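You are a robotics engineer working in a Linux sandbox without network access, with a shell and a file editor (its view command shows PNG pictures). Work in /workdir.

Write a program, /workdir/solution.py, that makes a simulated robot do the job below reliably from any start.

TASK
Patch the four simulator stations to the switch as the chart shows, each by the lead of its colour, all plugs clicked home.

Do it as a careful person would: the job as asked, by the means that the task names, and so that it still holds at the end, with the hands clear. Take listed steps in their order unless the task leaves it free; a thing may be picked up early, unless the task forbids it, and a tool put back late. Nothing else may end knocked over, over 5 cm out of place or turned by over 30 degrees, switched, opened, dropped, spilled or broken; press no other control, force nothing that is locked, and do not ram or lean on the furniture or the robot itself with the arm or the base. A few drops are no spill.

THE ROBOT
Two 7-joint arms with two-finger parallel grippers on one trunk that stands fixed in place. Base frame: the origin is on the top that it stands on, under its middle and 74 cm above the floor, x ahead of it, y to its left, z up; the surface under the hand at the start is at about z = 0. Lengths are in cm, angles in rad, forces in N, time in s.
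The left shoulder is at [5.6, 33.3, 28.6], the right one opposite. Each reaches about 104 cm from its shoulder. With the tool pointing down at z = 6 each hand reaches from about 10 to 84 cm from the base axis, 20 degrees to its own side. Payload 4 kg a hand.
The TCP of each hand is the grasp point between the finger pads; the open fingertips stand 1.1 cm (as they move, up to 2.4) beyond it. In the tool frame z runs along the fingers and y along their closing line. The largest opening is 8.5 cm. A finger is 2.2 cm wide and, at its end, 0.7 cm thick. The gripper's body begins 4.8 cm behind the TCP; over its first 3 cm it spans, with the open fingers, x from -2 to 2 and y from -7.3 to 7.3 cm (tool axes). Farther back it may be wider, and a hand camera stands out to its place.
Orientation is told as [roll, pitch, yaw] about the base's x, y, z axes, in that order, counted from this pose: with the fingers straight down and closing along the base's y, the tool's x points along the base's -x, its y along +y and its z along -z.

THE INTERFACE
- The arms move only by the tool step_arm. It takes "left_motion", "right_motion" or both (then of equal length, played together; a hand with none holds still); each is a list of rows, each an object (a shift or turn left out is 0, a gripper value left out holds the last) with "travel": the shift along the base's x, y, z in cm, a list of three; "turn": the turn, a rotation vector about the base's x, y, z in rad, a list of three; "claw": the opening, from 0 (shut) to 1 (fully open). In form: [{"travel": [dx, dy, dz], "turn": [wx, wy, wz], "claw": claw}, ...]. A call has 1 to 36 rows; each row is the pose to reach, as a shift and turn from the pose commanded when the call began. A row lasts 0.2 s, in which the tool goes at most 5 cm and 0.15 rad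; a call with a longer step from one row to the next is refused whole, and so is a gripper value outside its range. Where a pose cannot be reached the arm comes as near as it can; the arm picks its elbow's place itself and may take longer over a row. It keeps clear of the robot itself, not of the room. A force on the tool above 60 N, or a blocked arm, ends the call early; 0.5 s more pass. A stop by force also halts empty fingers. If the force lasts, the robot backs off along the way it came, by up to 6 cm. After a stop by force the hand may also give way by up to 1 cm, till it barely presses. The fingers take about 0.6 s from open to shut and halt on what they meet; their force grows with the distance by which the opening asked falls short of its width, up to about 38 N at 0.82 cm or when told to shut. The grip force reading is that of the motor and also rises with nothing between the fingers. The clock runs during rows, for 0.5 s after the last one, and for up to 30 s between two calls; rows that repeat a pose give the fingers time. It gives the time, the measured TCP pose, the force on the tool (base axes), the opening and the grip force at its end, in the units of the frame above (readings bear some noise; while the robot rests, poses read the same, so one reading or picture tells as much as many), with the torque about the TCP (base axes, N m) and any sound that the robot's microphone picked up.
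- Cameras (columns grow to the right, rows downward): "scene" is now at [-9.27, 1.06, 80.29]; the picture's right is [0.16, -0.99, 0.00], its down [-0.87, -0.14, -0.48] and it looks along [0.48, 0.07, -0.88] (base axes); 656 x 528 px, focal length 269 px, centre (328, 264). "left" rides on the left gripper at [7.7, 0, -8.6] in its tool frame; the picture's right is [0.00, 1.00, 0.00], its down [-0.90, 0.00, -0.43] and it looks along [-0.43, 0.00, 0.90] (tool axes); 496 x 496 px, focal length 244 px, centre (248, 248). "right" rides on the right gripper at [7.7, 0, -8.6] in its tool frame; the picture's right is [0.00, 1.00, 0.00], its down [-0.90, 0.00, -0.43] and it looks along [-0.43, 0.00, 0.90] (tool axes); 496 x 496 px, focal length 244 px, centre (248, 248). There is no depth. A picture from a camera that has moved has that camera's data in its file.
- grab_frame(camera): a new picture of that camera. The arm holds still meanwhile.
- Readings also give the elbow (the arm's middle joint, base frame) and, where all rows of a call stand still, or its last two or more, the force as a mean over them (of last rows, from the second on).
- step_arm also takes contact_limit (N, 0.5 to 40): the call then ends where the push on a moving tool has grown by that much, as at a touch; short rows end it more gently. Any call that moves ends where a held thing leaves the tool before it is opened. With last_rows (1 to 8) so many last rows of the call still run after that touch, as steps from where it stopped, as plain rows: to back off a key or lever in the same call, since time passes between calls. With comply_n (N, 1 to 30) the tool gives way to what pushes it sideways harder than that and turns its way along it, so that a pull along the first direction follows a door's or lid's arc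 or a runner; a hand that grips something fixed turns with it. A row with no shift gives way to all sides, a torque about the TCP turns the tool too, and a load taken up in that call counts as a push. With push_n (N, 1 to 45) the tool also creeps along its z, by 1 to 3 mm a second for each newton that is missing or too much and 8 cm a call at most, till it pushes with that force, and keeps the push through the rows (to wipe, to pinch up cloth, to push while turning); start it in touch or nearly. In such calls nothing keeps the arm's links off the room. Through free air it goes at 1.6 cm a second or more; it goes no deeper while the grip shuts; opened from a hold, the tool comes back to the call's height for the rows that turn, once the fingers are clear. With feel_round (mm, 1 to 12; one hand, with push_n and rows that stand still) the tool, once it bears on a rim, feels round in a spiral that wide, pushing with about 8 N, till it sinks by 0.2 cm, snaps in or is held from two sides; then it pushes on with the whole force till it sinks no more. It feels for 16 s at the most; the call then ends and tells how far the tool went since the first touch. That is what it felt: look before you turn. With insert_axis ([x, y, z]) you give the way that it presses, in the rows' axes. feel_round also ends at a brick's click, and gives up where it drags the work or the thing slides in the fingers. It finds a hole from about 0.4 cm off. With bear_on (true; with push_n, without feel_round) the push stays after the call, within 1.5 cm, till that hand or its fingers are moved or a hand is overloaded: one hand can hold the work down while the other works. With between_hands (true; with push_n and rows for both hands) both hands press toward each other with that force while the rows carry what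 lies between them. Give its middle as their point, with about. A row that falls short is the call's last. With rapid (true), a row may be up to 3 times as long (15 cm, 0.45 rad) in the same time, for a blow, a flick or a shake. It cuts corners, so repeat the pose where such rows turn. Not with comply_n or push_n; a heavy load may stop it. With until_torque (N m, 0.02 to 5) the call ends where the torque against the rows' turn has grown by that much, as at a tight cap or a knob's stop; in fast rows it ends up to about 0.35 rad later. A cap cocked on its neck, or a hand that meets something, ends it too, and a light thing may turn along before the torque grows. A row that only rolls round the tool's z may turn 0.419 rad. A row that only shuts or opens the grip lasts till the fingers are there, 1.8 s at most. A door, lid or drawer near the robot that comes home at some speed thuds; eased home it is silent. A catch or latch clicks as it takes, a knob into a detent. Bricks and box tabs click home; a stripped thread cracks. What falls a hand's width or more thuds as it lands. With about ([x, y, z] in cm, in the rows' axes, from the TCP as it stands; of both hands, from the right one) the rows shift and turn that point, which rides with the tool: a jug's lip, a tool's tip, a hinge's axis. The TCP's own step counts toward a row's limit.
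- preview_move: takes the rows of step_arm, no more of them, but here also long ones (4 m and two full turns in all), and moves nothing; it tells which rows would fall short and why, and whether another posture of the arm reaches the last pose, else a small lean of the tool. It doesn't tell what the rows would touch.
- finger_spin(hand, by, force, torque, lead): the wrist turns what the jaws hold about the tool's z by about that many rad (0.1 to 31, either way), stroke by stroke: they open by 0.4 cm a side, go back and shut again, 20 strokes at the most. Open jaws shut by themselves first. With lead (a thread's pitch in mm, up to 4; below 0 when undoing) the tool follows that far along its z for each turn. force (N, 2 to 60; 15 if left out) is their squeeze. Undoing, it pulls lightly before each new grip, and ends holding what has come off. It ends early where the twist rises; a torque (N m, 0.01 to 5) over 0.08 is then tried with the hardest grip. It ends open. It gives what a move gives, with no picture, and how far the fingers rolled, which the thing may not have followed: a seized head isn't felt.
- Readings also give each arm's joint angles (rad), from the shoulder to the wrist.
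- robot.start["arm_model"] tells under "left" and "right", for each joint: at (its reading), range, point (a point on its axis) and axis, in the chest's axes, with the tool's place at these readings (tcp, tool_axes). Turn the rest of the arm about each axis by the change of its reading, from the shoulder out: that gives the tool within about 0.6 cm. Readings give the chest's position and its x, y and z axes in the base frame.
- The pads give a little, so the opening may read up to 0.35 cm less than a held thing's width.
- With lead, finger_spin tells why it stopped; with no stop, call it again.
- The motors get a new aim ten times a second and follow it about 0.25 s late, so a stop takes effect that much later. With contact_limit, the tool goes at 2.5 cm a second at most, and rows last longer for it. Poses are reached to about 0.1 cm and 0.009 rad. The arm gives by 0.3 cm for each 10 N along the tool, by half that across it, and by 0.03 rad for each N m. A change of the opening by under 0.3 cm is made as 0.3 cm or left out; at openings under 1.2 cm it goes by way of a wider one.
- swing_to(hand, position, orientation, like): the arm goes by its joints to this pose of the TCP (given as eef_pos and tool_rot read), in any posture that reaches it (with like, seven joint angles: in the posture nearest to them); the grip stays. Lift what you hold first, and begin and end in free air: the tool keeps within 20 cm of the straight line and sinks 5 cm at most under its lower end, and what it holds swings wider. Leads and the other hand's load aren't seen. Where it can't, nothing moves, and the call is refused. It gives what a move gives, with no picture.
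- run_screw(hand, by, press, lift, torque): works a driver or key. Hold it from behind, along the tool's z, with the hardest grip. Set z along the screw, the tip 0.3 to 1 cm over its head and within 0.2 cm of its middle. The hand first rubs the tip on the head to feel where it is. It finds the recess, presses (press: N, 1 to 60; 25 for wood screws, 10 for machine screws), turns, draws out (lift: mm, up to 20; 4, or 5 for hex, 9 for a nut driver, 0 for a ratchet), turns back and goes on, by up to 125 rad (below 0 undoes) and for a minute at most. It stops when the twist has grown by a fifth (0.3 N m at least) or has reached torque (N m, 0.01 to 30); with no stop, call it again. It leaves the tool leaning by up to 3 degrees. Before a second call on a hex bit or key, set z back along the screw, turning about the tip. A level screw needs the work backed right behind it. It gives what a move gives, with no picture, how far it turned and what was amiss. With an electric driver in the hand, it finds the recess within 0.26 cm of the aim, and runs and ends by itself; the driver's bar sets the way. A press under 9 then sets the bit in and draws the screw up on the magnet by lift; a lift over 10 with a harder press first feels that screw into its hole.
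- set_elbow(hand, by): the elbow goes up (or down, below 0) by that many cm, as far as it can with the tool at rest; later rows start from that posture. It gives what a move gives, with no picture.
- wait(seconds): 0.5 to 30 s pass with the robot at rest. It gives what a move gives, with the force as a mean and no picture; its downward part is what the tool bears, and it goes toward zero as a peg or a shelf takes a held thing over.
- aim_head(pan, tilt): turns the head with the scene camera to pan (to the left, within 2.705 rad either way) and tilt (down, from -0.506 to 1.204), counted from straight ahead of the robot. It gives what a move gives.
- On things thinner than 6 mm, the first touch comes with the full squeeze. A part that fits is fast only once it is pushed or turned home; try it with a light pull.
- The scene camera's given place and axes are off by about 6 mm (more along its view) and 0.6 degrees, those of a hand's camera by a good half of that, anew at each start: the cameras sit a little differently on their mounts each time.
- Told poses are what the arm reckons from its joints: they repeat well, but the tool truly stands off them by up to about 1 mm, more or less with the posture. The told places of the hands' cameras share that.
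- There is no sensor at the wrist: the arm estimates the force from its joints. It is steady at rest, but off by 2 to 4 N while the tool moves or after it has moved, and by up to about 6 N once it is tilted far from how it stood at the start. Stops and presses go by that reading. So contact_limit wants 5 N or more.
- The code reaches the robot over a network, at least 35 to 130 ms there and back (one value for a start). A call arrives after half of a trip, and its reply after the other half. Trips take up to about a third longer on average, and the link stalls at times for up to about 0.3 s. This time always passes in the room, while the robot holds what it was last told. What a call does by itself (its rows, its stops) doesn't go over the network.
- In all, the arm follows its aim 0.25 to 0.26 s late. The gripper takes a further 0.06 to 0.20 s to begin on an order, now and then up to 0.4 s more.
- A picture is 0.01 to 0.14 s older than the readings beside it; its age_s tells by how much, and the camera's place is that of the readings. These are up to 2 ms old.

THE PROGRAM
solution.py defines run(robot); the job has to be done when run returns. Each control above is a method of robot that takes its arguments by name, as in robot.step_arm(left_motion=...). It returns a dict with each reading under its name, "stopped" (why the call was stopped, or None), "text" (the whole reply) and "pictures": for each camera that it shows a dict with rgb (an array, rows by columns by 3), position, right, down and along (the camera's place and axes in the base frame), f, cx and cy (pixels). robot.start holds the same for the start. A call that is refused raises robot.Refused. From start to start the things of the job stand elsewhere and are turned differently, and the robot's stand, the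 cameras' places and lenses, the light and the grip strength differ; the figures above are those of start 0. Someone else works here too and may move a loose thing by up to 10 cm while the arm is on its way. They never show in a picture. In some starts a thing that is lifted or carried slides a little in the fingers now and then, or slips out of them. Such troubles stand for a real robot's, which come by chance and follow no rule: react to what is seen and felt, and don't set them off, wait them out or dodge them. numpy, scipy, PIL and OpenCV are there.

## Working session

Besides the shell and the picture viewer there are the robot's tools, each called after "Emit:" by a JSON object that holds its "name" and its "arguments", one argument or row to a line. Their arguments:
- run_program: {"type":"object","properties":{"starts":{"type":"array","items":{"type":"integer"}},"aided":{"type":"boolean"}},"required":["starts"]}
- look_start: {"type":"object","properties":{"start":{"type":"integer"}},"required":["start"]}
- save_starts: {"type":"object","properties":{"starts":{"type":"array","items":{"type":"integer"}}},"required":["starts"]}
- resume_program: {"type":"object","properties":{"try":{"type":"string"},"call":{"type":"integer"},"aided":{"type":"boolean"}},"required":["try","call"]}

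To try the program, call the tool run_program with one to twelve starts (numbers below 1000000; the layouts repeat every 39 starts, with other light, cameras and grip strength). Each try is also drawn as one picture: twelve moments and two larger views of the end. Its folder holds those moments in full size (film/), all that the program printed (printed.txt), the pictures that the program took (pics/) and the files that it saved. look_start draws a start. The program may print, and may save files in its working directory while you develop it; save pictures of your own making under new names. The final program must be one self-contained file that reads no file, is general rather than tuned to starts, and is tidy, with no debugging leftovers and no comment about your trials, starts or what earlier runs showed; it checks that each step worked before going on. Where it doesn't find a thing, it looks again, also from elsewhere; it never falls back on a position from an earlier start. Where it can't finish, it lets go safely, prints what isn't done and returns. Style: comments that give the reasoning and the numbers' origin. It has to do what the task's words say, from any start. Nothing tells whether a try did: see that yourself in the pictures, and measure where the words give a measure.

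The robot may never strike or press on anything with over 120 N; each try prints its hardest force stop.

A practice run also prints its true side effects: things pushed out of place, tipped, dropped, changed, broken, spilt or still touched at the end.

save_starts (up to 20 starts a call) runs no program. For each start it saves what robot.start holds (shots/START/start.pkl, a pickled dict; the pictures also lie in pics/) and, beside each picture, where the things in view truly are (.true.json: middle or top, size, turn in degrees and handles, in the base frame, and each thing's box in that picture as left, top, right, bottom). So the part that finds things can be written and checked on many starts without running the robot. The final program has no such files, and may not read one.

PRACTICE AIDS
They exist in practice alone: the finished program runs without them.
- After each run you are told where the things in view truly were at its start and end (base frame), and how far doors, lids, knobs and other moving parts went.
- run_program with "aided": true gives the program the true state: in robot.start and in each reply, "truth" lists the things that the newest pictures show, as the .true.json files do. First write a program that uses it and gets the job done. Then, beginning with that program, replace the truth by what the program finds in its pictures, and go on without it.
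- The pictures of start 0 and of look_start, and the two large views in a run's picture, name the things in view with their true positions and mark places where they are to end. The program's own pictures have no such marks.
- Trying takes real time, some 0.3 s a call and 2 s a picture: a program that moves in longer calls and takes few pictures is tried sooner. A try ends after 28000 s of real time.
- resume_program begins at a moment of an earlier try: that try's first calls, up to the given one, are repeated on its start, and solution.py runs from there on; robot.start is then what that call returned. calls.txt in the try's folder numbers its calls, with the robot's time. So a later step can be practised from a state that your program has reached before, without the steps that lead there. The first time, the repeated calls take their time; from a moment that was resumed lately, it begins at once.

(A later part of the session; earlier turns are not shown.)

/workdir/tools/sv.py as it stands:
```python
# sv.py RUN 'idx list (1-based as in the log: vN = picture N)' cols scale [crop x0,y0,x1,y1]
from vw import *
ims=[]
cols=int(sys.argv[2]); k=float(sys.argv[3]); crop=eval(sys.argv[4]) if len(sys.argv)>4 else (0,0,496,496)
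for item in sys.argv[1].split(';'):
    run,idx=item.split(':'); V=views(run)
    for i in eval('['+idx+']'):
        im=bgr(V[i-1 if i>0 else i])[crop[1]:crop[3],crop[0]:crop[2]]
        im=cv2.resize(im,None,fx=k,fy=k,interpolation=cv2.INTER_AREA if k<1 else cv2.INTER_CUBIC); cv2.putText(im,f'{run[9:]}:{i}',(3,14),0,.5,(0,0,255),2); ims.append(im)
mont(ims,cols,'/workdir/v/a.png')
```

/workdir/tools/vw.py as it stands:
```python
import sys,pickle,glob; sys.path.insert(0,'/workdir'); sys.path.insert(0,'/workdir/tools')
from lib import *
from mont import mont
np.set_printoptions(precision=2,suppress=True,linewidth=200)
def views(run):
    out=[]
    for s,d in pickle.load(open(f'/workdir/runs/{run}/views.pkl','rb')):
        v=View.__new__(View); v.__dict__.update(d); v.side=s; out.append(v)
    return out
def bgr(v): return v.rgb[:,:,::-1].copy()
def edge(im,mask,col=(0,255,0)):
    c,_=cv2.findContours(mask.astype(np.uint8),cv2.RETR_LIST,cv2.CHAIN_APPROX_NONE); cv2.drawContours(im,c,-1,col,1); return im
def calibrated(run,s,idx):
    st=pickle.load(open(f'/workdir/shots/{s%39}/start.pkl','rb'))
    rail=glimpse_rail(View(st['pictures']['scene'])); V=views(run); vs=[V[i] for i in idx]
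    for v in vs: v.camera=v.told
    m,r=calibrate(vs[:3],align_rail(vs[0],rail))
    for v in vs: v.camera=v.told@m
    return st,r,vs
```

Emit:
{"name": "run_program", "arguments": {
  "starts": [33,22,28,11,23,25,26,29,30,32,35,38],
  "aided": true
}}

```text
start 33: the program ran to its end; ended at 1065 s after 476 calls; force stops 0; side effects: none; picture: runs/037_start33/film.png
truly, at the start (base frame, cm): red patch lead middle [26.9, 29.6, 0.3]; red network plug middle [25.4, 16.0, 0.7], turned -177.0 degrees; red network plug middle [29.6, 16.2, 0.7], turned -177.0 degrees; yellow patch lead middle [26.3, -15.0, 0.4]; yellow network plug middle [25.8, -1.4, 0.7], turned -8.0 degrees; yellow network plug middle [29.9, -1.7, 0.7], turned -6.0 degrees; green patch lead middle [19.8, 33.1, 0.3]; green network plug middle [17.0, 19.7, 0.7], turned 177.0 degrees; green network plug middle [21.2, 19.5, 0.7], turned 177.0 degrees; purple patch lead middle [23.9, -13.0, 0.4]; purple network plug middle [18.2, -0.8, 0.7], turned 8.0 degrees; purple network plug middle [22.1, 0.7, 0.7], turned 17.0 degrees; patch chart middle [55.7, 7.4, 13.3], turned -92.0 degrees
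truly, at the end (base frame, cm): red patch lead middle [35.7, 16.3, 8.2]; red network plug middle [36.7, 3.8, 6.8], turned 90.0 degrees; red network plug middle [36.7, 17.8, 6.8], turned 91.0 degrees; yellow patch lead middle [35.6, 8.2, 9.8]; yellow network plug middle [36.7, 24.6, 6.8], turned 90.0 degrees; yellow network plug middle [36.7, -1.8, 6.8], turned 90.0 degrees; green patch lead middle [35.5, 7.4, 10.0]; green network plug middle [36.7, -7.3, 6.8], turned 90.0 degrees; green network plug middle [36.7, 11.0, 6.8], turned 91.0 degrees; purple patch lead middle [35.7, 4.0, 10.5]; purple network plug middle [36.7, 21.2, 6.8], turned 90.0 degrees; purple network plug middle [36.7, -13.0, 6.8], turned 90.0 degrees; small spray bottle middle [31.6, -57.0, 5.0], turned -90.0 degrees; lens brush middle [24.9, -57.0, 4.8], turned -90.0 degrees; swab tube middle [38.3, -57.0, 4.0], turned -90.0 degrees; teal caddy middle [28.4, -72.5, 1.4], turned -90.0 degrees
1064.9 #476 v116 END filled [0, 1, 2, 4, 5, 6, 7, 8] setbacks 4

start 22: the program ran to its end; ended at 1061 s after 475 calls; force stops 0; side effects: none; picture: runs/037_start22/film.png
truly, at the start (base frame, cm): red patch lead middle [34.2, 28.8, 0.3]; red network plug middle [31.1, 15.7, 0.7], turned 171.0 degrees; red network plug middle [35.3, 15.0, 0.7], turned 171.0 degrees; yellow patch lead middle [31.9, -13.5, 0.3]; yellow network plug middle [30.6, 0.1, 0.7], turned -3.0 degrees; yellow network plug middle [34.8, -0.1, 0.7], turned -3.0 degrees; green patch lead middle [19.4, 30.4, 0.3]; green network plug middle [17.5, 16.8, 0.7], turned -179.0 degrees; green network plug middle [21.7, 16.9, 0.7], turned -179.0 degrees; purple patch lead middle [18.5, -17.0, 0.3]; purple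 network plug middle [22.1, -3.8, 0.7], turned -24.0 degrees; purple network plug middle [26.0, -5.5, 0.7], turned -24.0 degrees; patch chart middle [60.9, 12.7, 13.3], turned -88.0 degrees; orange cloth middle [34.7, -35.3, 1.9], its own corners [[27.6, -29.1, 2.8], [32.4, -35.0, 0.1], [30.6, -41.3, 0.1], [41.6, -28.2, 0.1]], 27% lying open
truly, at the end (base frame, cm): red patch lead middle [48.6, 17.0, 16.2]; yellow patch lead middle [44.6, 16.4, 15.0]; yellow network plug middle [41.7, 29.6, 6.7], turned 90.0 degrees; green patch lead middle [39.8, 10.6, 7.0]; green network plug middle [41.7, -2.4, 6.8], turned 90.0 degrees; green network plug middle [41.7, 16.0, 6.8], turned 90.0 degrees; purple patch lead middle [40.7, 8.7, 10.6]; purple network plug middle [41.7, -8.0, 6.8], turned 90.0 degrees; purple network plug middle [41.7, 26.2, 6.8], turned 89.0 degrees; teal caddy middle [33.4, -67.5, 1.4], turned -90.0 degrees; lens brush middle [29.9, -52.0, 4.8], turned -90.0 degrees; air duster can middle [23.3, -52.0, 5.0], turned -90.0 degrees; small spray bottle middle [36.6, -52.0, 5.0], turned -90.0 degrees; swab tube middle [43.3, -52.0, 4.0], turned -90.0 degrees; yellow stop collar middle [44.1, -94.3, 0.5], turned -90.0 degrees; orange cloth middle [34.7, -35.3, 1.9], its own corners [[27.6, -29.1, 2.8], [32.4, -35.0, 0.1], [30.6, -41.3, 0.1], [41.6, -28.2, 0.1]], 27% lying open
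1060.8 #475 v107 END filled [0, 1, 2, 4, 5, 6, 7, 8] setbacks 2

start 28: the program ran to its end; ended at 2301 s after 838 calls; force stops 0; side effects: none; picture: runs/037_start28/film.png
truly, at the start (base frame, cm): red patch lead middle [23.6, 26.6, 0.4]; red network plug middle [19.5, 13.8, 0.7], turned 168.0 degrees; red network plug middle [23.6, 13.0, 0.7], turned 168.0 degrees; yellow patch lead middle [20.3, -9.3, 0.3]; yellow network plug middle [19.1, 4.3, 0.7], turned -3.0 degrees; yellow network plug middle [23.3, 4.1, 0.7], turned -3.0 degrees; green patch lead middle [19.5, 27.7, 0.3]; green network plug middle [10.9, 17.1, 0.7], turned 150.0 degrees; green network plug middle [14.6, 15.0, 0.7], turned 150.0 degrees; purple patch lead middle [11.9, -14.5, 0.3]; purple network plug middle [10.6, -0.8, 0.7], turned -3.0 degrees; purple network plug middle [14.8, -1.1, 0.7], turned -3.0 degrees; patch chart middle [51.9, 10.8, 13.3], turned -92.0 degrees
truly, at the end (base frame, cm): red patch lead middle [31.3, 23.6, 6.5]; red network plug middle [31.7, 8.9, 6.8], turned 90.0 degrees; red network plug middle [31.7, 22.9, 6.8], turned 90.0 degrees; yellow patch lead middle [33.9, 18.5, 8.6]; green patch lead middle [29.9, 11.1, 7.1]; green network plug middle [31.7, -2.4, 6.8], turned 90.0 degrees; green network plug middle [31.7, 16.0, 6.8], turned 91.0 degrees; purple patch lead middle [29.2, 2.1, 5.5]; purple network plug middle [18.7, 7.6, 0.7], turned -24.0 degrees; purple network plug middle [31.7, -8.0, 6.8], turned 90.0 degrees
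2300.5 #839 v205 END filled [0, 2, 4, 5, 6, 7, 8] setbacks 12

start 11: the program ran to its end; ended at 1459 s after 646 calls; force stops 0; side effects: none; picture: runs/037_start11/film.png
truly, at the start (base frame, cm): red patch lead middle [28.7, 21.9, 0.3]; red network plug middle [25.4, 8.6, 0.7], turned 175.0 degrees; red network plug middle [29.6, 8.2, 0.7], turned 175.0 degrees; yellow patch lead middle [25.5, -14.3, 0.3]; yellow network plug middle [25.2, -0.3, 0.7], turned -20.0 degrees; yellow network plug middle [29.2, -1.8, 0.7], turned -20.0 degrees; green patch lead middle [16.0, 21.2, 0.3]; green network plug middle [13.1, 7.8, 0.7], turned 177.0 degrees; green network plug middle [17.3, 7.6, 0.7], turned 177.0 degrees; purple patch lead middle [20.8, -22.3, 0.3]; purple network plug middle [17.1, -9.1, 0.7], turned 7.0 degrees; purple network plug middle [21.3, -8.6, 0.7], turned 7.0 degrees; patch chart middle [56.1, 6.5, 13.3], turned -88.0 degrees
truly, at the end (base frame, cm): red patch lead middle [34.9, 16.2, 7.5]; red network plug middle [36.7, 17.8, 6.8], turned 90.0 degrees; yellow patch lead middle [40.5, 11.4, 12.5]; yellow network plug middle [36.7, 24.6, 6.8], turned 90.0 degrees; yellow network plug middle [36.7, -1.8, 6.8], turned 91.0 degrees; green patch lead middle [35.1, 5.9, 8.0]; green network plug middle [36.7, -7.3, 6.8], turned 90.0 degrees; green network plug middle [36.7, 11.0, 6.8], turned 91.0 degrees; purple patch lead middle [36.7, 1.1, 10.0]; purple network plug middle [36.7, 21.2, 6.8], turned -89.0 degrees; purple network plug middle [36.7, -13.0, 6.8], turned -89.0 degrees; small spray bottle middle [31.6, -57.0, 5.0], turned -90.0 degrees; lens brush middle [24.9, -57.0, 4.8], turned -90.0 degrees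; swab tube middle [38.3, -57.0, 4.0], turned -90.0 degrees; teal caddy middle [28.4, -72.5, 1.4], turned -90.0 degrees; air duster can middle [18.3, -57.0, 5.0], turned -90.0 degrees
1458.8 #646 v156 END filled [0, 1, 2, 4, 5, 6, 7, 8] setbacks 8

start 23: the program ran to its end; ended at 2302 s after 948 calls; force stops 0; side effects: none; picture: runs/037_start23/film.png
truly, at the start (base frame, cm): red patch lead middle [33.2, 35.1, 0.3]; red network plug middle [31.3, 21.5, 0.7], turned -179.0 degrees; red network plug middle [35.5, 21.6, 0.7], turned -179.0 degrees; yellow patch lead middle [35.1, -12.4, 0.3]; yellow network plug middle [30.0, 0.1, 0.7], turned 18.0 degrees; yellow network plug middle [34.0, 1.4, 0.7], turned 18.0 degrees; green patch lead middle [17.0, 30.5, 0.3]; green network plug middle [19.4, 17.1, 0.7], turned -161.0 degrees; green network plug middle [23.4, 18.4, 0.7], turned -161.0 degrees; purple patch lead middle [23.9, 2.5, 0.3]; purple network plug middle [28.8, 15.3, 0.7], turned -30.0 degrees; purple network plug middle [32.5, 13.2, 0.7], turned -30.0 degrees; patch chart middle [60.7, 12.2, 13.3], turned -93.0 degrees; orange cloth middle [34.7, -35.3, 1.9], its own corners [[27.6, -29.1, 2.8], [32.4, -35.0, 0.1], [30.6, -41.3, 0.1], [41.6, -28.2, 0.1]], 27% lying open
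truly, at the end (base frame, cm): red patch lead middle [39.8, 20.6, 7.5]; yellow patch lead middle [44.8, 16.7, 8.2]; yellow network plug middle [41.7, 29.6, 6.8], turned 91.0 degrees; green patch lead middle [39.0, 10.7, 6.9]; green network plug middle [41.7, -2.4, 6.8], turned 90.0 degrees; green network plug middle [41.7, 16.0, 6.8], turned 90.0 degrees; purple patch lead middle [37.3, 1.6, 5.4]; purple network plug middle [23.7, 18.3, 1.3], turned 134.0 degrees; purple network plug middle [41.7, -8.0, 6.8], turned 90.0 degrees; patch chart middle [60.7, 12.2, 13.3], turned -93.0 degrees
2301.7 #949 v235 END filled [0, 2, 4, 5, 6, 7, 8] setbacks 6

start 25: the program ran to its end; ended at 1409 s after 613 calls; force stops 0; side effects: none; picture: runs/037_start25/film.png
truly, at the start (base frame, cm): red patch lead middle [33.7, 22.9, 0.3]; red network plug middle [29.3, 10.0, 0.7], turned 170.0 degrees; red network plug middle [33.4, 9.2, 0.7], turned 170.0 degrees; yellow patch lead middle [32.3, -10.6, 0.3]; yellow network plug middle [30.3, 2.9, 0.7], turned 0.0 degrees; yellow network plug middle [34.5, 2.8, 0.7], turned -1.0 degrees; green patch lead middle [22.8, 29.8, 0.3]; green network plug middle [24.6, 16.3, 0.7], turned -164.0 degrees; green network plug middle [28.6, 17.5, 0.7], turned -164.0 degrees; purple patch lead middle [24.3, -4.3, 0.3]; purple network plug middle [17.0, 7.3, 0.7], turned 24.0 degrees; purple network plug middle [20.9, 9.0, 0.7], turned 24.0 degrees; patch chart middle [59.8, 8.9, 13.3], turned -90.0 degrees; orange cloth middle [34.7, -40.3, 1.9], its own corners [[27.6, -34.1, 2.8], [32.4, -40.0, 0.1], [30.6, -46.3, 0.1], [41.6, -33.2, 0.1]], 27% lying open
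truly, at the end (base frame, cm): red patch lead middle [41.1, 18.7, 6.6]; red network plug middle [41.7, 3.9, 6.8], turned 90.0 degrees; red network plug middle [41.7, 17.8, 6.8], turned 90.0 degrees; yellow patch lead middle [39.4, 8.1, 6.6]; yellow network plug middle [41.7, 24.6, 6.8], turned 90.0 degrees; yellow network plug middle [41.7, -1.9, 7.0], turned 90.0 degrees; green patch lead middle [39.7, 6.0, 7.2]; green network plug middle [41.7, -7.4, 6.8], turned 90.0 degrees; green network plug middle [41.7, 11.0, 6.8], turned 91.0 degrees; purple patch lead middle [44.2, 4.0, 15.2]; purple network plug middle [41.7, -13.0, 6.8], turned 90.0 degrees; purple network plug middle [41.7, 21.2, 6.8], turned 90.0 degrees; lens brush middle [29.9, -57.0, 4.8], turned -90.0 degrees; air duster can middle [23.3, -57.0, 5.0], turned -90.0 degrees; small spray bottle middle [36.6, -57.0, 5.0], turned -90.0 degrees; teal caddy middle [33.3, -72.5, 1.4], turned -90.0 degrees
1409.2 #613 v145 END filled [0, 1, 2, 4, 5, 6, 7, 8] setbacks 6

start 26: the program ran to its end; ended at 1585 s after 668 calls; force stops 0; side effects: none; picture: runs/037_start26/film.png
truly, at the start (base frame, cm): red patch lead middle [31.8, 33.8, 0.3]; red network plug middle [31.2, 20.1, 0.7], turned -174.0 degrees; red network plug middle [35.3, 20.6, 0.7], turned -174.0 degrees; yellow patch lead middle [26.8, -1.0, 0.3]; yellow network plug middle [30.9, 12.0, 0.7], turned -26.0 degrees; yellow network plug middle [34.7, 10.2, 0.7], turned -26.0 degrees; green patch lead middle [23.0, 27.9, 0.3]; green network plug middle [20.3, 14.5, 0.7], turned 177.0 degrees; green network plug middle [24.5, 14.3, 0.7], turned 177.0 degrees; purple patch lead middle [18.6, -12.0, 0.4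]; purple network plug middle [18.5, 1.6, 0.7], turned -8.0 degrees; purple network plug middle [22.6, 1.1, 0.7], turned -9.0 degrees; patch chart middle [60.0, 15.1, 13.3], turned -88.0 degrees
truly, at the end (base frame, cm): red patch lead middle [39.7, 17.5, 9.5]; red network plug middle [41.7, 22.8, 6.8], turned -90.0 degrees; red network plug middle [41.7, 8.8, 6.8], turned 90.0 degrees; yellow patch lead middle [46.8, 16.5, 10.9]; yellow network plug middle [41.7, 29.6, 6.8], turned 90.0 degrees; yellow network plug middle [41.7, 3.2, 6.8], turned 90.0 degrees; green patch lead middle [40.6, 11.1, 8.2]; green network plug middle [41.7, 16.0, 6.8], turned 90.0 degrees; green network plug middle [41.7, -2.4, 6.8], turned 91.0 degrees; purple patch lead middle [39.5, 7.4, 11.5]; purple network plug middle [41.7, 26.1, 7.0], turned -90.0 degrees; purple network plug middle [41.7, -8.0, 6.8], turned 90.0 degrees; teal caddy middle [33.3, -67.5, 1.4], turned -90.0 degrees; lens brush middle [29.9, -52.0, 4.8], turned -90.0 degrees; air duster can middle [23.3, -52.0, 5.0], turned -90.0 degrees; small spray bottle middle [36.6, -52.0, 5.0], turned -90.0 degrees
1584.8 #668 v159 END filled [0, 1, 2, 4, 5, 6, 7, 8] setbacks 7

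start 29: the program ran to its end; ended at 1224 s after 540 calls; force stops 0; side effects: none; picture: runs/037_start29/film.png
truly, at the start (base frame, cm): red patch lead middle [28.0, 29.2, 0.3]; red network plug middle [30.9, 15.9, 0.7], turned -159.0 degrees; red network plug middle [34.8, 17.4, 0.7], turned -159.0 degrees; yellow patch lead middle [35.5, -13.5, 0.3]; yellow network plug middle [30.3, -0.9, 0.7], turned 14.0 degrees; yellow network plug middle [34.4, 0.1, 0.7], turned 14.0 degrees; green patch lead middle [17.9, 26.8, 0.3]; green network plug middle [18.5, 13.1, 0.7], turned -169.0 degrees; green network plug middle [22.6, 14.0, 0.7], turned -169.0 degrees; purple patch lead middle [17.7, -10.2, 0.3]; purple network plug middle [17.6, 3.5, 0.7], turned -8.0 degrees; purple network plug middle [21.7, 2.9, 0.7], turned -8.0 degrees; patch chart middle [62.1, 8.3, 13.3], turned -91.0 degrees; orange cloth middle [34.7, -35.3, 1.9], its own corners [[27.6, -29.1, 2.8], [32.4, -35.0, 0.1], [30.6, -41.3, 0.1], [41.6, -28.2, 0.1]], 27% lying open
truly, at the end (base frame, cm): red patch lead middle [48.8, 19.1, 14.6]; red network plug middle [41.7, 22.8, 6.8], turned 90.0 degrees; red network plug middle [41.7, 8.9, 6.8], turned 90.0 degrees; yellow patch lead middle [44.7, 16.5, 15.0]; yellow network plug middle [41.7, 29.6, 6.8], turned 90.0 degrees; yellow network plug middle [41.7, 3.2, 6.8], turned 90.0 degrees; green patch lead middle [39.9, 10.7, 7.1]; green network plug middle [41.7, -2.4, 6.8], turned 90.0 degrees; green network plug middle [41.7, 16.0, 6.8], turned 90.0 degrees; purple patch lead middle [40.5, 8.9, 9.5]; purple network plug middle [41.7, -8.0, 6.7], turned 90.0 degrees; purple network plug middle [41.7,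 26.2, 6.8], turned 90.0 degrees; teal caddy middle [33.4, -67.5, 1.4], turned -90.0 degrees; lens brush middle [29.9, -52.0, 4.8], turned -90.0 degrees; air duster can middle [23.3, -52.0, 5.0], turned -90.0 degrees; small spray bottle middle [36.6, -52.0, 5.0], turned -90.0 degrees
1223.8 #540 v130 END filled [0, 1, 2, 4, 5, 6, 7, 8] setbacks 3

start 30: the program ran to its end; ended at 967 s after 437 calls; force stops 0; side effects: none; picture: runs/037_start30/film.png
truly, at the start (base frame, cm): red patch lead middle [27.7, 30.5, 0.3]; red network plug middle [24.2, 17.3, 0.7], turned 174.0 degrees; red network plug middle [28.3, 16.9, 0.7], turned 174.0 degrees; yellow patch lead middle [29.4, -12.4, 0.4]; yellow network plug middle [25.2, 0.8, 0.7], turned 10.0 degrees; yellow network plug middle [29.3, 1.0, 0.7], turned 7.0 degrees; green patch lead middle [19.2, 19.1, 0.3]; green network plug middle [25.2, 7.2, 0.7], turned -150.0 degrees; green network plug middle [28.8, 9.3, 0.7], turned -150.0 degrees; purple patch lead middle [22.1, -3.8, 0.3]; purple network plug middle [15.2, 8.1, 0.7], turned 21.0 degrees; purple network plug middle [19.2, 9.6, 0.7], turned 21.0 degrees; patch chart middle [56.9, 11.3, 13.3], turned -90.0 degrees
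truly, at the end (base frame, cm): red patch lead middle [35.5, 16.5, 8.2]; red network plug middle [36.7, 3.8, 6.8], turned 91.0 degrees; red network plug middle [36.7, 17.8, 6.8], turned 91.0 degrees; yellow patch lead middle [39.4, 11.1, 15.4]; yellow network plug middle [36.7, 24.6, 6.8], turned 91.0 degrees; yellow network plug middle [36.7, -1.8, 6.8], turned 90.0 degrees; green patch lead middle [31.1, 3.9, 9.0]; green network plug middle [36.7, -7.4, 6.8], turned 89.0 degrees; green network plug middle [36.7, 11.0, 6.8], turned 91.0 degrees; purple patch lead middle [38.9, 4.3, 13.5]; purple network plug middle [36.7, -13.0, 6.8], turned 90.0 degrees; purple network plug middle [36.7, 21.2, 6.8], turned 89.0 degrees; small spray bottle middle [31.6, -57.0, 5.0], turned -90.0 degrees; lens brush middle [24.9, -57.0, 4.8], turned -90.0 degrees; swab tube middle [38.3, -57.0, 4.0], turned -90.0 degrees; teal caddy middle [28.4, -72.5, 1.4], turned -90.0 degrees
 966.6 #437 v110 END filled [0, 1, 2, 4, 5, 6, 7, 8] setbacks 1

start 32: the program ran to its end; ended at 864 s after 400 calls; force stops 0; side effects: none; picture: runs/037_start32/film.png
truly, at the start (base frame, cm): red patch lead middle [28.9, 22.6, 0.3]; red network plug middle [24.3, 9.7, 0.7], turned 169.0 degrees; red network plug middle [28.4, 9.0, 0.7], turned 169.0 degrees; yellow patch lead middle [27.7, -19.2, 0.3]; yellow network plug middle [26.1, -5.7, 0.7], turned -2.0 degrees; yellow network plug middle [30.3, -5.8, 0.7], turned -2.0 degrees; green patch lead middle [16.1, 22.7, 0.3]; green network plug middle [14.4, 9.2, 0.7], turned -178.0 degrees; green network plug middle [18.6, 9.3, 0.7], turned -178.0 degrees; purple patch lead middle [15.7, -10.9, 0.3]; purple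 network plug middle [19.3, 2.3, 0.7], turned -24.0 degrees; purple network plug middle [23.1, 0.6, 0.7], turned -24.0 degrees; patch chart middle [55.0, 7.4, 13.3], turned -92.0 degrees; orange cloth middle [29.7, -40.3, 1.9], its own corners [[22.6, -34.1, 2.8], [27.5, -40.0, 0.1], [25.6, -46.3, 0.1], [36.6, -33.2, 0.1]], 27% lying open
truly, at the end (base frame, cm): red patch lead middle [36.2, 16.4, 9.7]; red network plug middle [36.7, 3.8, 6.8], turned 91.0 degrees; red network plug middle [36.7, 17.9, 6.8], turned 91.0 degrees; yellow patch lead middle [40.8, 11.0, 13.4]; yellow network plug middle [36.7, 24.5, 6.9], turned 90.0 degrees; yellow network plug middle [36.7, -1.8, 6.8], turned 89.0 degrees; green patch lead middle [34.8, 5.6, 7.1]; green network plug middle [36.7, -7.4, 6.8], turned 90.0 degrees; green network plug middle [36.7, 11.0, 6.8], turned 90.0 degrees; purple patch lead middle [35.8, 6.8, 9.3]; purple network plug middle [36.7, -12.9, 6.8], turned 88.0 degrees; purple network plug middle [36.7, 21.2, 6.8], turned 91.0 degrees; small spray bottle middle [31.6, -57.0, 5.0], turned -90.0 degrees; lens brush middle [24.9, -57.0, 4.8], turned -90.0 degrees; swab tube middle [38.3, -57.0, 4.0], turned -90.0 degrees; teal caddy middle [28.4, -72.5, 1.4], turned -90.0 degrees
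 864.1 #400 v99 END filled [0, 1, 2, 4, 5, 6, 7, 8] setbacks 2

start 35: the program ran to its end; ended at 1400 s after 590 calls; force stops 0; side effects: none; picture: runs/037_start35/film.png
truly, at the start (base frame, cm): red patch lead middle [31.3, 29.7, 0.3]; red network plug middle [29.8, 16.0, 0.7], turned -177.0 degrees; red network plug middle [34.0, 16.3, 0.7], turned -177.0 degrees; yellow patch lead middle [31.3, -4.8, 0.3]; yellow network plug middle [30.7, 8.8, 0.7], turned -6.0 degrees; yellow network plug middle [34.8, 8.4, 0.7], turned -6.0 degrees; green patch lead middle [23.6, 32.0, 0.3]; green network plug middle [21.9, 18.4, 0.7], turned -178.0 degrees; green network plug middle [26.1, 18.5, 0.7], turned -178.0 degrees; purple patch lead middle [22.0, -13.2, 0.3]; purple network plug middle [23.4, 0.4, 0.7], turned -14.0 degrees; purple network plug middle [27.5, -0.6, 0.7], turned -14.0 degrees; patch chart middle [62.1, 12.6, 13.3], turned -91.0 degrees; orange cloth middle [34.7, -35.3, 1.9], its own corners [[27.6, -29.1, 2.8], [32.4, -35.0, 0.1], [30.6, -41.3, 0.1], [41.6, -28.2, 0.1]], 27% lying open
truly, at the end (base frame, cm): red patch lead middle [40.7, 9.7, 7.6]; red network plug middle [41.7, 22.8, 6.8], turned -90.0 degrees; red network plug middle [41.7, 8.7, 6.9], turned 90.0 degrees; yellow patch lead middle [40.1, 14.0, 7.5]; yellow network plug middle [41.7, 29.6, 6.8], turned 90.0 degrees; yellow network plug middle [41.7, 3.2, 6.8], turned 90.0 degrees; green patch lead middle [39.2, 10.8, 6.9]; green network plug middle [41.7, -2.4, 6.8], turned 90.0 degrees; green network plug middle [41.7, 16.0, 6.8], turned 90.0 degrees; purple patch lead middle [40.7, 8.6, 10.7]; purple network plug middle [41.7, -8.0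, 6.8], turned 91.0 degrees; purple network plug middle [41.7, 26.2, 6.8], turned 89.0 degrees; teal caddy middle [33.3, -67.5, 1.4], turned -90.0 degrees; lens brush middle [29.9, -52.0, 4.8], turned -90.0 degrees; small spray bottle middle [36.6, -52.0, 5.0], turned -90.0 degrees; air duster can middle [23.3, -52.0, 5.0], turned -90.0 degrees
1400.3 #590 v138 END filled [0, 1, 2, 4, 5, 6, 7, 8] setbacks 6

start 38: the program ran to its end; ended at 1129 s after 524 calls; force stops 0; side effects: none; picture: runs/037_start38/film.png
truly, at the start (base frame, cm): red patch lead middle [28.0, 23.7, 0.3]; red network plug middle [26.2, 10.2, 0.7], turned -179.0 degrees; red network plug middle [30.4, 10.3, 0.7], turned -179.0 degrees; yellow patch lead middle [30.1, -15.7, 0.3]; yellow network plug middle [24.0, -3.9, 0.7], turned 26.0 degrees; yellow network plug middle [27.7, -2.0, 0.7], turned 26.0 degrees; green patch lead middle [21.4, 13.6, 0.3]; green network plug middle [25.6, 3.8, 0.7], turned 177.0 degrees; green network plug middle [29.8, 3.5, 0.7], turned 177.0 degrees; purple patch lead middle [11.6, -16.7, 0.3]; purple network plug middle [14.3, -3.3, 0.7], turned -20.0 degrees; purple network plug middle [18.3, -4.7, 0.7], turned -20.0 degrees; patch chart middle [55.4, 4.3, 13.3], turned -91.0 degrees
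truly, at the end (base frame, cm): red patch lead middle [36.6, 16.2, 10.4]; red network plug middle [36.7, 3.8, 6.8], turned 90.0 degrees; red network plug middle [36.7, 17.8, 6.8], turned 90.0 degrees; yellow patch lead middle [34.2, 9.4, 7.6]; yellow network plug middle [36.7, 24.5, 6.9], turned 90.0 degrees; yellow network plug middle [36.7, -1.8, 6.8], turned 89.0 degrees; green patch lead middle [32.2, -1.9, 7.7]; green network plug middle [36.7, -7.4, 6.8], turned 92.0 degrees; green network plug middle [36.7, 10.9, 6.9], turned 91.0 degrees; purple patch lead middle [35.1, 6.8, 10.2]; purple network plug middle [36.7, 21.2, 6.8], turned 90.0 degrees; purple network plug middle [36.7, -13.0, 6.8], turned 90.0 degrees; small spray bottle middle [31.6, -57.0, 5.0], turned -90.0 degrees; lens brush middle [24.9, -57.0, 4.8], turned -90.0 degrees; swab tube middle [38.3, -57.0, 4.0], turned -90.0 degrees; teal caddy middle [28.3, -72.5, 1.4], turned -90.0 degrees
1128.8 #524 v129 END filled [0, 1, 2, 4, 5, 6, 7, 8] setbacks 3
```

```bash
cd /workdir; python tools/att.py 037_start28,037_start23 | cut -c1-200
```

```text
== 037_start28 [31.81, 15.96]
  90 v15 red (-8,14) h-102 p-0 r0 T0 r70 p2F
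 115 v18 red (-8,14) h-101 p-0 r0 T0 r70 p2F w1.40 OK
 175 v26 red (-13,15) h-119 p-0 r90 T0 r-54 p5R w1.32 OK
 247 v34 yel (-8,3) h85 p-2 r-1 T0 l30 p6F
 276 v37 yel (-8,4) h85 p-0 r0 T0 l38 p6F w1.40 OK
 374 v45 yel (-13,4) h124 p-1 r-10 T0 r24/-0.18 p0F | (-13,4) h124 p-1 r-10 T0 l80/-0.18 spot(-18,5)
 413 v48 yel (-13,3) h125 p-0 r90 T0 r24/-0.26 p0F | (-13,3) h125 p-0 r90 T0 r80 spot(-8,8) w1.32 CLASS
 465 v53 yel (-13,4) h126 p-0 r90 T0 r46 p0R | (-13,4) h126 p-0 r90 T0 r80 spot(-8,8) w1.28 SLIP
 593 v61 yel (-13,3) h167 p-0 r90 T0 r80 spot(-11,-6) w1.32 laid
 658 v66 yel (-14,-5) h-157 p1 r107 T0 l54/0.29 p0L
 686 v69 yel (-14,-5) h-159 p-2 r100 T0 l54/0.18 p0L w1.32 OK
 789 v77 gre (-21,18) h-121 p0 r-6 T0 r70/-0.11 p4F
 820 v80 gre (-17,16) h-119 p-0 r0 T0 r-62 p4F w1.40 OK
 892 v87 gre (-21,18) h-151 p-0 r90 T0 r38 p7R w1.28 OK
 989 v95 pur (-17,-2) h87 p0 r0 T0 l-48/0.13 p8F | (-21,-1) h88 p5 r-0 T0 l80 spot(-11,-9)
1053 v98 pur (-17,-2) h85 p-1 r-6 T0 l-48/0.13 p8F | (-17,-2) h85 p-1 r-6 T0 l80 spot(-8,-13) w1.44 laid
1144 v103 pur (-8,-13) h18 p0 r-0 T0 l30 p1B | (-8,-13) h18 p0 r-0 T0 l62 spot(-11,5) w1.40 est(-0.1,0.8,1.3) OFFPORT
1263 v111 pur (-7,-13) h28 p-9 r-180 T17 l46/-0.13 p8F | (-7,-13) h28 p-9 r-180 T17 l62 spot(-15,-6) w1.44 OK
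1326 v118 pur (-26,4) h146 p0 r90 T0 r30/0.13 p1F | (-26,4) h146 p0 r90 T0 l62/0.41 spot(-18,8)
1379 v121 pur (-26,3) h148 p1 r3 T0 r48/0.41 spot(-18,-13) PREVIEW
1418 v126 pur (-26,3) h149 p-0 r90 T0 r48/0.41 spot(-12,19) PREVIEW
1471 v133 pur (-26,3) h147 p0 r-0 T0 r48/0.41 spot(-18,-13) PREVIEW
1568 v145 pur (-22,8) h117 p-0 r-0 T0 l30 p1R | (-22,8) h117 p-0 r-0 T0 r80 spot(-18,15) w1.40 laid
1624 v150 pur (-18,15) h111 p-0 r180 T0 r24 p1F w1.40 est(0.0,0.9,1.5) OFFPORT
1712 v158 pur (-19,16) h138 p-0 r-0 T0 r30 p1F w1.40 est(-0.1,-0.6,1.3) OFFPORT
1804 v166 pur (-19,16) h152 p-0 r-180 T0 r30 p1F | (-19,16) h152 p-0 r-180 T0 r62 spot(-12,22) w1.40 est(0.1,0.5,1.4) OFFPORT
1896 v174 pur (-19,16) h156 p-0 r-0 T0 r30 p1F | (-19,16) h156 p-0 r-0 T0 r62 spot(-12,22) w1.40 laid
1941 v179 pur (-11,22) h111 p-0 r180 T1 r24/-0.26 p1F w1.44 est(-0.1,-1.0,1.4) OFFPORT
2025 v187 pur (-11,23) h120 p-0 r180 T0 r30/-0.26 p1F | (-11,23) h120 p-0 r180 T0 r-80 spot(-19,19) w1.48 est(-0.1,0.1,1.6) OFFPORT
2121 v195 pur (-11,23) h126 p-6 r180 T3 r30/-0.41 p1F | (-11,23) h126 p-6 r180 T3 r-80 spot(-19,19) w1.44 est(-0.4,-0.6,1.4) OFFPORT
2218 v203 pur (-10,23) h128 p-7 r180 T5 r-80 spot(-11,8) w1.40 laid
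== 037_start23 [41.71, 16.06]
  93 v18 red (-6,22) h-88 p-0 r0 T0 r70/0.13 p5F | (-6,22) h-88 p-0 r0 T0 r80/0.13 spot(-15,26) w1.48 ASKEW
 136 v23 red (-6,22) h-89 p-0 r-0 T0 l30/0.41 p5F | (-6,22) h-89 p-0 r-0 T0 r80/0.13 spot(-15,26) w1.48 laid
 180 v28 red (-15,26) h-136 p-0 r-0 T2 l30 p2B
 203 v31 red (-15,26) h-136 p-0 r-0 T2 l30 p2B w1.40 OK
 274 v39 red (-10,22) h-96 p-0 r0 T0 l24 p5F w1.40 OK
 341 v47 yel (-7,1) h107 p-0 r-0 T0 l62/-0.13 p6F w1.48 ASKEW
 391 v52 yel (-7,1) h108 p-0 r0 T0 l54/-0.13 p6F w1.44 OK
 457 v60 yel (-12,-1) h131 p-0 r-0 T1 r30/-0.26 p0F
 494 v63 yel (-12,-1) h131 p-0 r-0 T1 r30/-0.26 p0F w1.36 est(0.8,-0.4,1.2) OFFPORT
 633 v71 yel (-13,-1) h139 p-0 r-0 T0 r38/-0.41 p0F | (-13,-1) h139 p-0 r-0 T0 r80 spot(-15,-9) w1.52 CLASS
 688 v76 yel (-13,-1) h139 p-0 r90 T0 l62 p0L | (-13,-1) h139 p-0 r90 T0 r80 spot(-15,-9) w1.33 laid
 745 v81 yel (-15,-9) h-179 p-1 r90 T2 l54 p0L
 771 v84 yel (-15,-9) h-179 p-0 r90 T2 l54 p0L w1.33 OK
 880 v92 gre (-19,19) h-70 p0 r0 T0 r70 p4F
 904 v95 gre (-18,19) h-70 p-0 r0 T0 r70 p4F w1.40 OK
 979 v103 gre (-22,18) h-154 p-0 r90 T0 r54 p7R w1.33 CLASS
1027 v108 gre (-22,18) h-155 p-0 r90 T0 r46 p7R w1.33 OK
1121 v116 pur (-13,15) h60 p-0 r-0 T0 r38 p1F w1.40 OK
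1194 v124 pur (-7,19) h118 p-7 r90 T6 r54 p8R MOVED 0.57/0.41
1236 v129 pur (-8,21) h118 p-0 r90 T0 r62 p8R w1.33 POP#532 OK
     OUT purple
1334 v140 inspect filled [0, 2, 4, 5, 6, 7, 8] latches 7 (1.9s)
1343 v143 pur (-13,11) h133 p14 r0 T-16 r80 spot(-12,15) w1.33 laid
1398 v148 pur (-12,15,z1.1) h117 p16 r90 T-20 r62 spot(-19,19) w1.33 laid
1451 v153 pur (-15,15) h131 p16 r90 T-20 r100 spot(-18,12) w1.33 laid
1492 v158 pur (-18,12) h152 p16 r90 T-20 r-80 spot(-25,8) w1.33 laid
1548 v163 pur (-23,7) h166 p16 r90 T-20 r48 spot(-22,1) w1.33 laid
1615 v168 pur (-22,2) h-173 p17 r90 T-20 r80 spot(-22,-6) w1.33 laid
1659 v173 pur (-22,-6,z1.1) h-157 p17 r90 T-20 r62 spot(-29,-2) w1.33 laid
1706 v178 pur (-23,-2) h-166 p16 r90 T-20 r-80 spot(-18,-13) w1.33 laid
1765 v183 pur (-19,-12) h-128 p18 r90 T-20 r48 spot(-25,-13) w1.33 laid
1821 v188 pur (-22,-11,z1.1) h-140 p18 r90 T-20 r100 spot(-29,-6) w1.29 laid
1868 v193 pur (-24,-5) h-165 p17 r90 T-20 r80 spot(-25,-13) w1.29 laid
1916 v198 pur (-23,-12) h-149 p17 r90 T-20 r62 spot(-29,-6) w1.33 laid
1970 v203 pur (-24,-5) h-162 p17 r90 T-20 r100 spot(-29,5) w1.29 laid
2015 v208 pur (-23,4) h167 p16 r90 T-20 r-80 spot(-25,12) w1.29 laid
2077 v213 pur (-22,10) h153 p17 r90 T-20 r48 spot(-29,5) w1.33 laid
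2131 v218 pur (-25,4,z1.1) h171 p19 r90 T-20 r80 spot(-25,12) w1.33 laid
2174 v223 pur (-23,11,z1.1) h153 p17 r90 T-20 r62 spot(-18,15) w1.33 laid
2221 v228 pur (-18,15,z1.1) h135 p17 r90 T-20 r100 spot(-12,22) w1.29 laid
2265 v233 pur (-11,22) h112 p15 r90 T-20 r-80 spot(-19,19) w1.29
```

```bash
cd /workdir && sed -n '/^1236/,/^1343/p' runs/037_start23/log.txt | grep -v unfilled_share | cut -c1-250 | head -30; cd tools; python sv.py '037_start23:124,126,127,128;037_start23:131,132,133,141;037_start28:153,161,169,182' 4 0.9
```

```text
1236.9 #519 v129 look_for purple right ['[33.39 21.14  0.71] nose[-0.47  0.88 -0.  ] roll90'] T[(array([32.9, 21.6,  0.7]), -54, 90, 1.4)] (1.7s)
1236.9 #519 v129 way_to_port right plug[33. 21.] port 8 lean 62 roll -0.00 cost 6.9 [ 0. -1.] way[-3.63  0.    0.  ] (3.1s)
1252.8 #523 v130 look_again [33.31 21.14  0.78] nose[-0.48  0.88 -0.  ] roll89 mis 0.14/0.09 (0.8s)
1256.9 #525 v131 look_again [33.26 21.17  0.8 ] nose[-0.48  0.88 -0.  ] roll89 mis 0.18/0.12 (1.4s)
1261.0 #527 v131 grip w 1.33 tip[ 0.   -0.    0.29] lean62.4 (2.3s)
1261.0 #528 v131 onward_route port 8 seat[ 0. -1.] run 4.0 way[-3.65  0.    0.  ] (0.1s)
1265.1 #530 v132 check_hold tip[-0.36 -0.09  0.3 ] lean62.5 mis 0.08/0.06 at [32.76 22.01  9.  ] T[(array([32.8, 21.9,  9. ]), 134, 91, 9.7)] (0.1s)
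1279.0 #532 v132     step_arm {'contact_limit': 15} None ['heard: pop'] ['F[-2.2  2.4  2. ] at[ 37.72 -10.35  10.54] w1.33']
1279.0 #533 v133 check_hold tip[-0.22 -0.05  0.3 ] lean62.6 mis 0.21/0.08 at [37.83 -7.92  8.57] T[(array([37.8, -7.8,  8.6]), 90, 3, 10.5)] (0.1s)
1290.1 #535 v133     step_arm {'push_n': 10, 'feel_round': 4, 'insert_axis': [0, 0, -1]} stopped in row 5 (right hand): it sank and bears again, or is held from two sides; the commanded pose is now the measured one ['the right tool went since the fir
1290.1 #535 v133     SEAT est [-0.07 -0.17  0.43]
1290.1 #536 v134 check_hold tip[-0.21 -0.07  0.31] lean62.7 mis 0.22/0.09 at [41.75 -8.09  7.24] T[(array([41.7, -8. ,  7.3]), 89, 1, 9.2)] (0.1s)
1294.3 #540 v134     step_arm {} None ['heard: snap'] ['F[-2.9 -1.4 13.4] at[ 41.78 -10.57   8.58] w1.29']
1295.3 #541 v134 press_down snap (0.0s)
1295.3 #541 v134 push_home DONE purple 8 (0.3s)
1306.7 #545 v134 withdraw to [ 41.89 -19.97  25.99] (0.1s)
1320.9 #553 v137 in_port purple 8 [-0.06 -0.11  0.08] 0.24/0.14 T[(array([41.7, -8. ,  6.8]), 90, 3, 8.7)] (0.1s)
1320.9 #553 v137 in_port red 5 [-0.02  0.05  0.05] 0.13/0.08 T[(array([41.7,  8.8,  6.8]), 91, 1, 8.6)] (0.2s)
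1320.9 #553 v137 in_port yellow 6 [0.02 0.03 0.06] 0.24/0.21 T[(array([41.7,  3.2,  6.8]), 90, 1, 8.6)] (0.1s)
1320.9 #553 v137 in_port green 7 [0.01 0.04 0.08] 0.29/0.18 T[(array([41.7, -2.4,  6.8]), 90, 1, 8.6)] (0.1s)
1334.9 #562 v140 in_port yellow 0 [ 0.02 -0.02  0.11] 0.17/0.04 T[(array([41.7, 29.6,  6.8]), 90, 1, 8.6)] (0.2s)
1334.9 #562 v140 PRINT the purple plug has come out of its port
1334.9 #562 v140 in_port red 2 [ 0.   -0.06  0.11] 0.31/0.07 T[(array([41.7, 22.7,  6.8]), -91, 2, 8.7)] (0.1s)
1334.9 #562 v140 in_port green 4 [ 0.01 -0.   -0.02] 0.39/0.20 T[(array([41.7, 16. ,  6.8]), 90, 0, 8.6)] (0.1s)
1334.9 #562 v140 inspect filled [0, 2, 4, 5, 6, 7, 8] latches 7 (1.9s)
1343.6 #568 v143 look_for purple right ['[28.89 11.36  1.05] nose[-0.67  0.71  0.24] roll0'] T[(array([28.3, 11.8,  1.2]), 135, 106, 2.4)] (1.2s)
```

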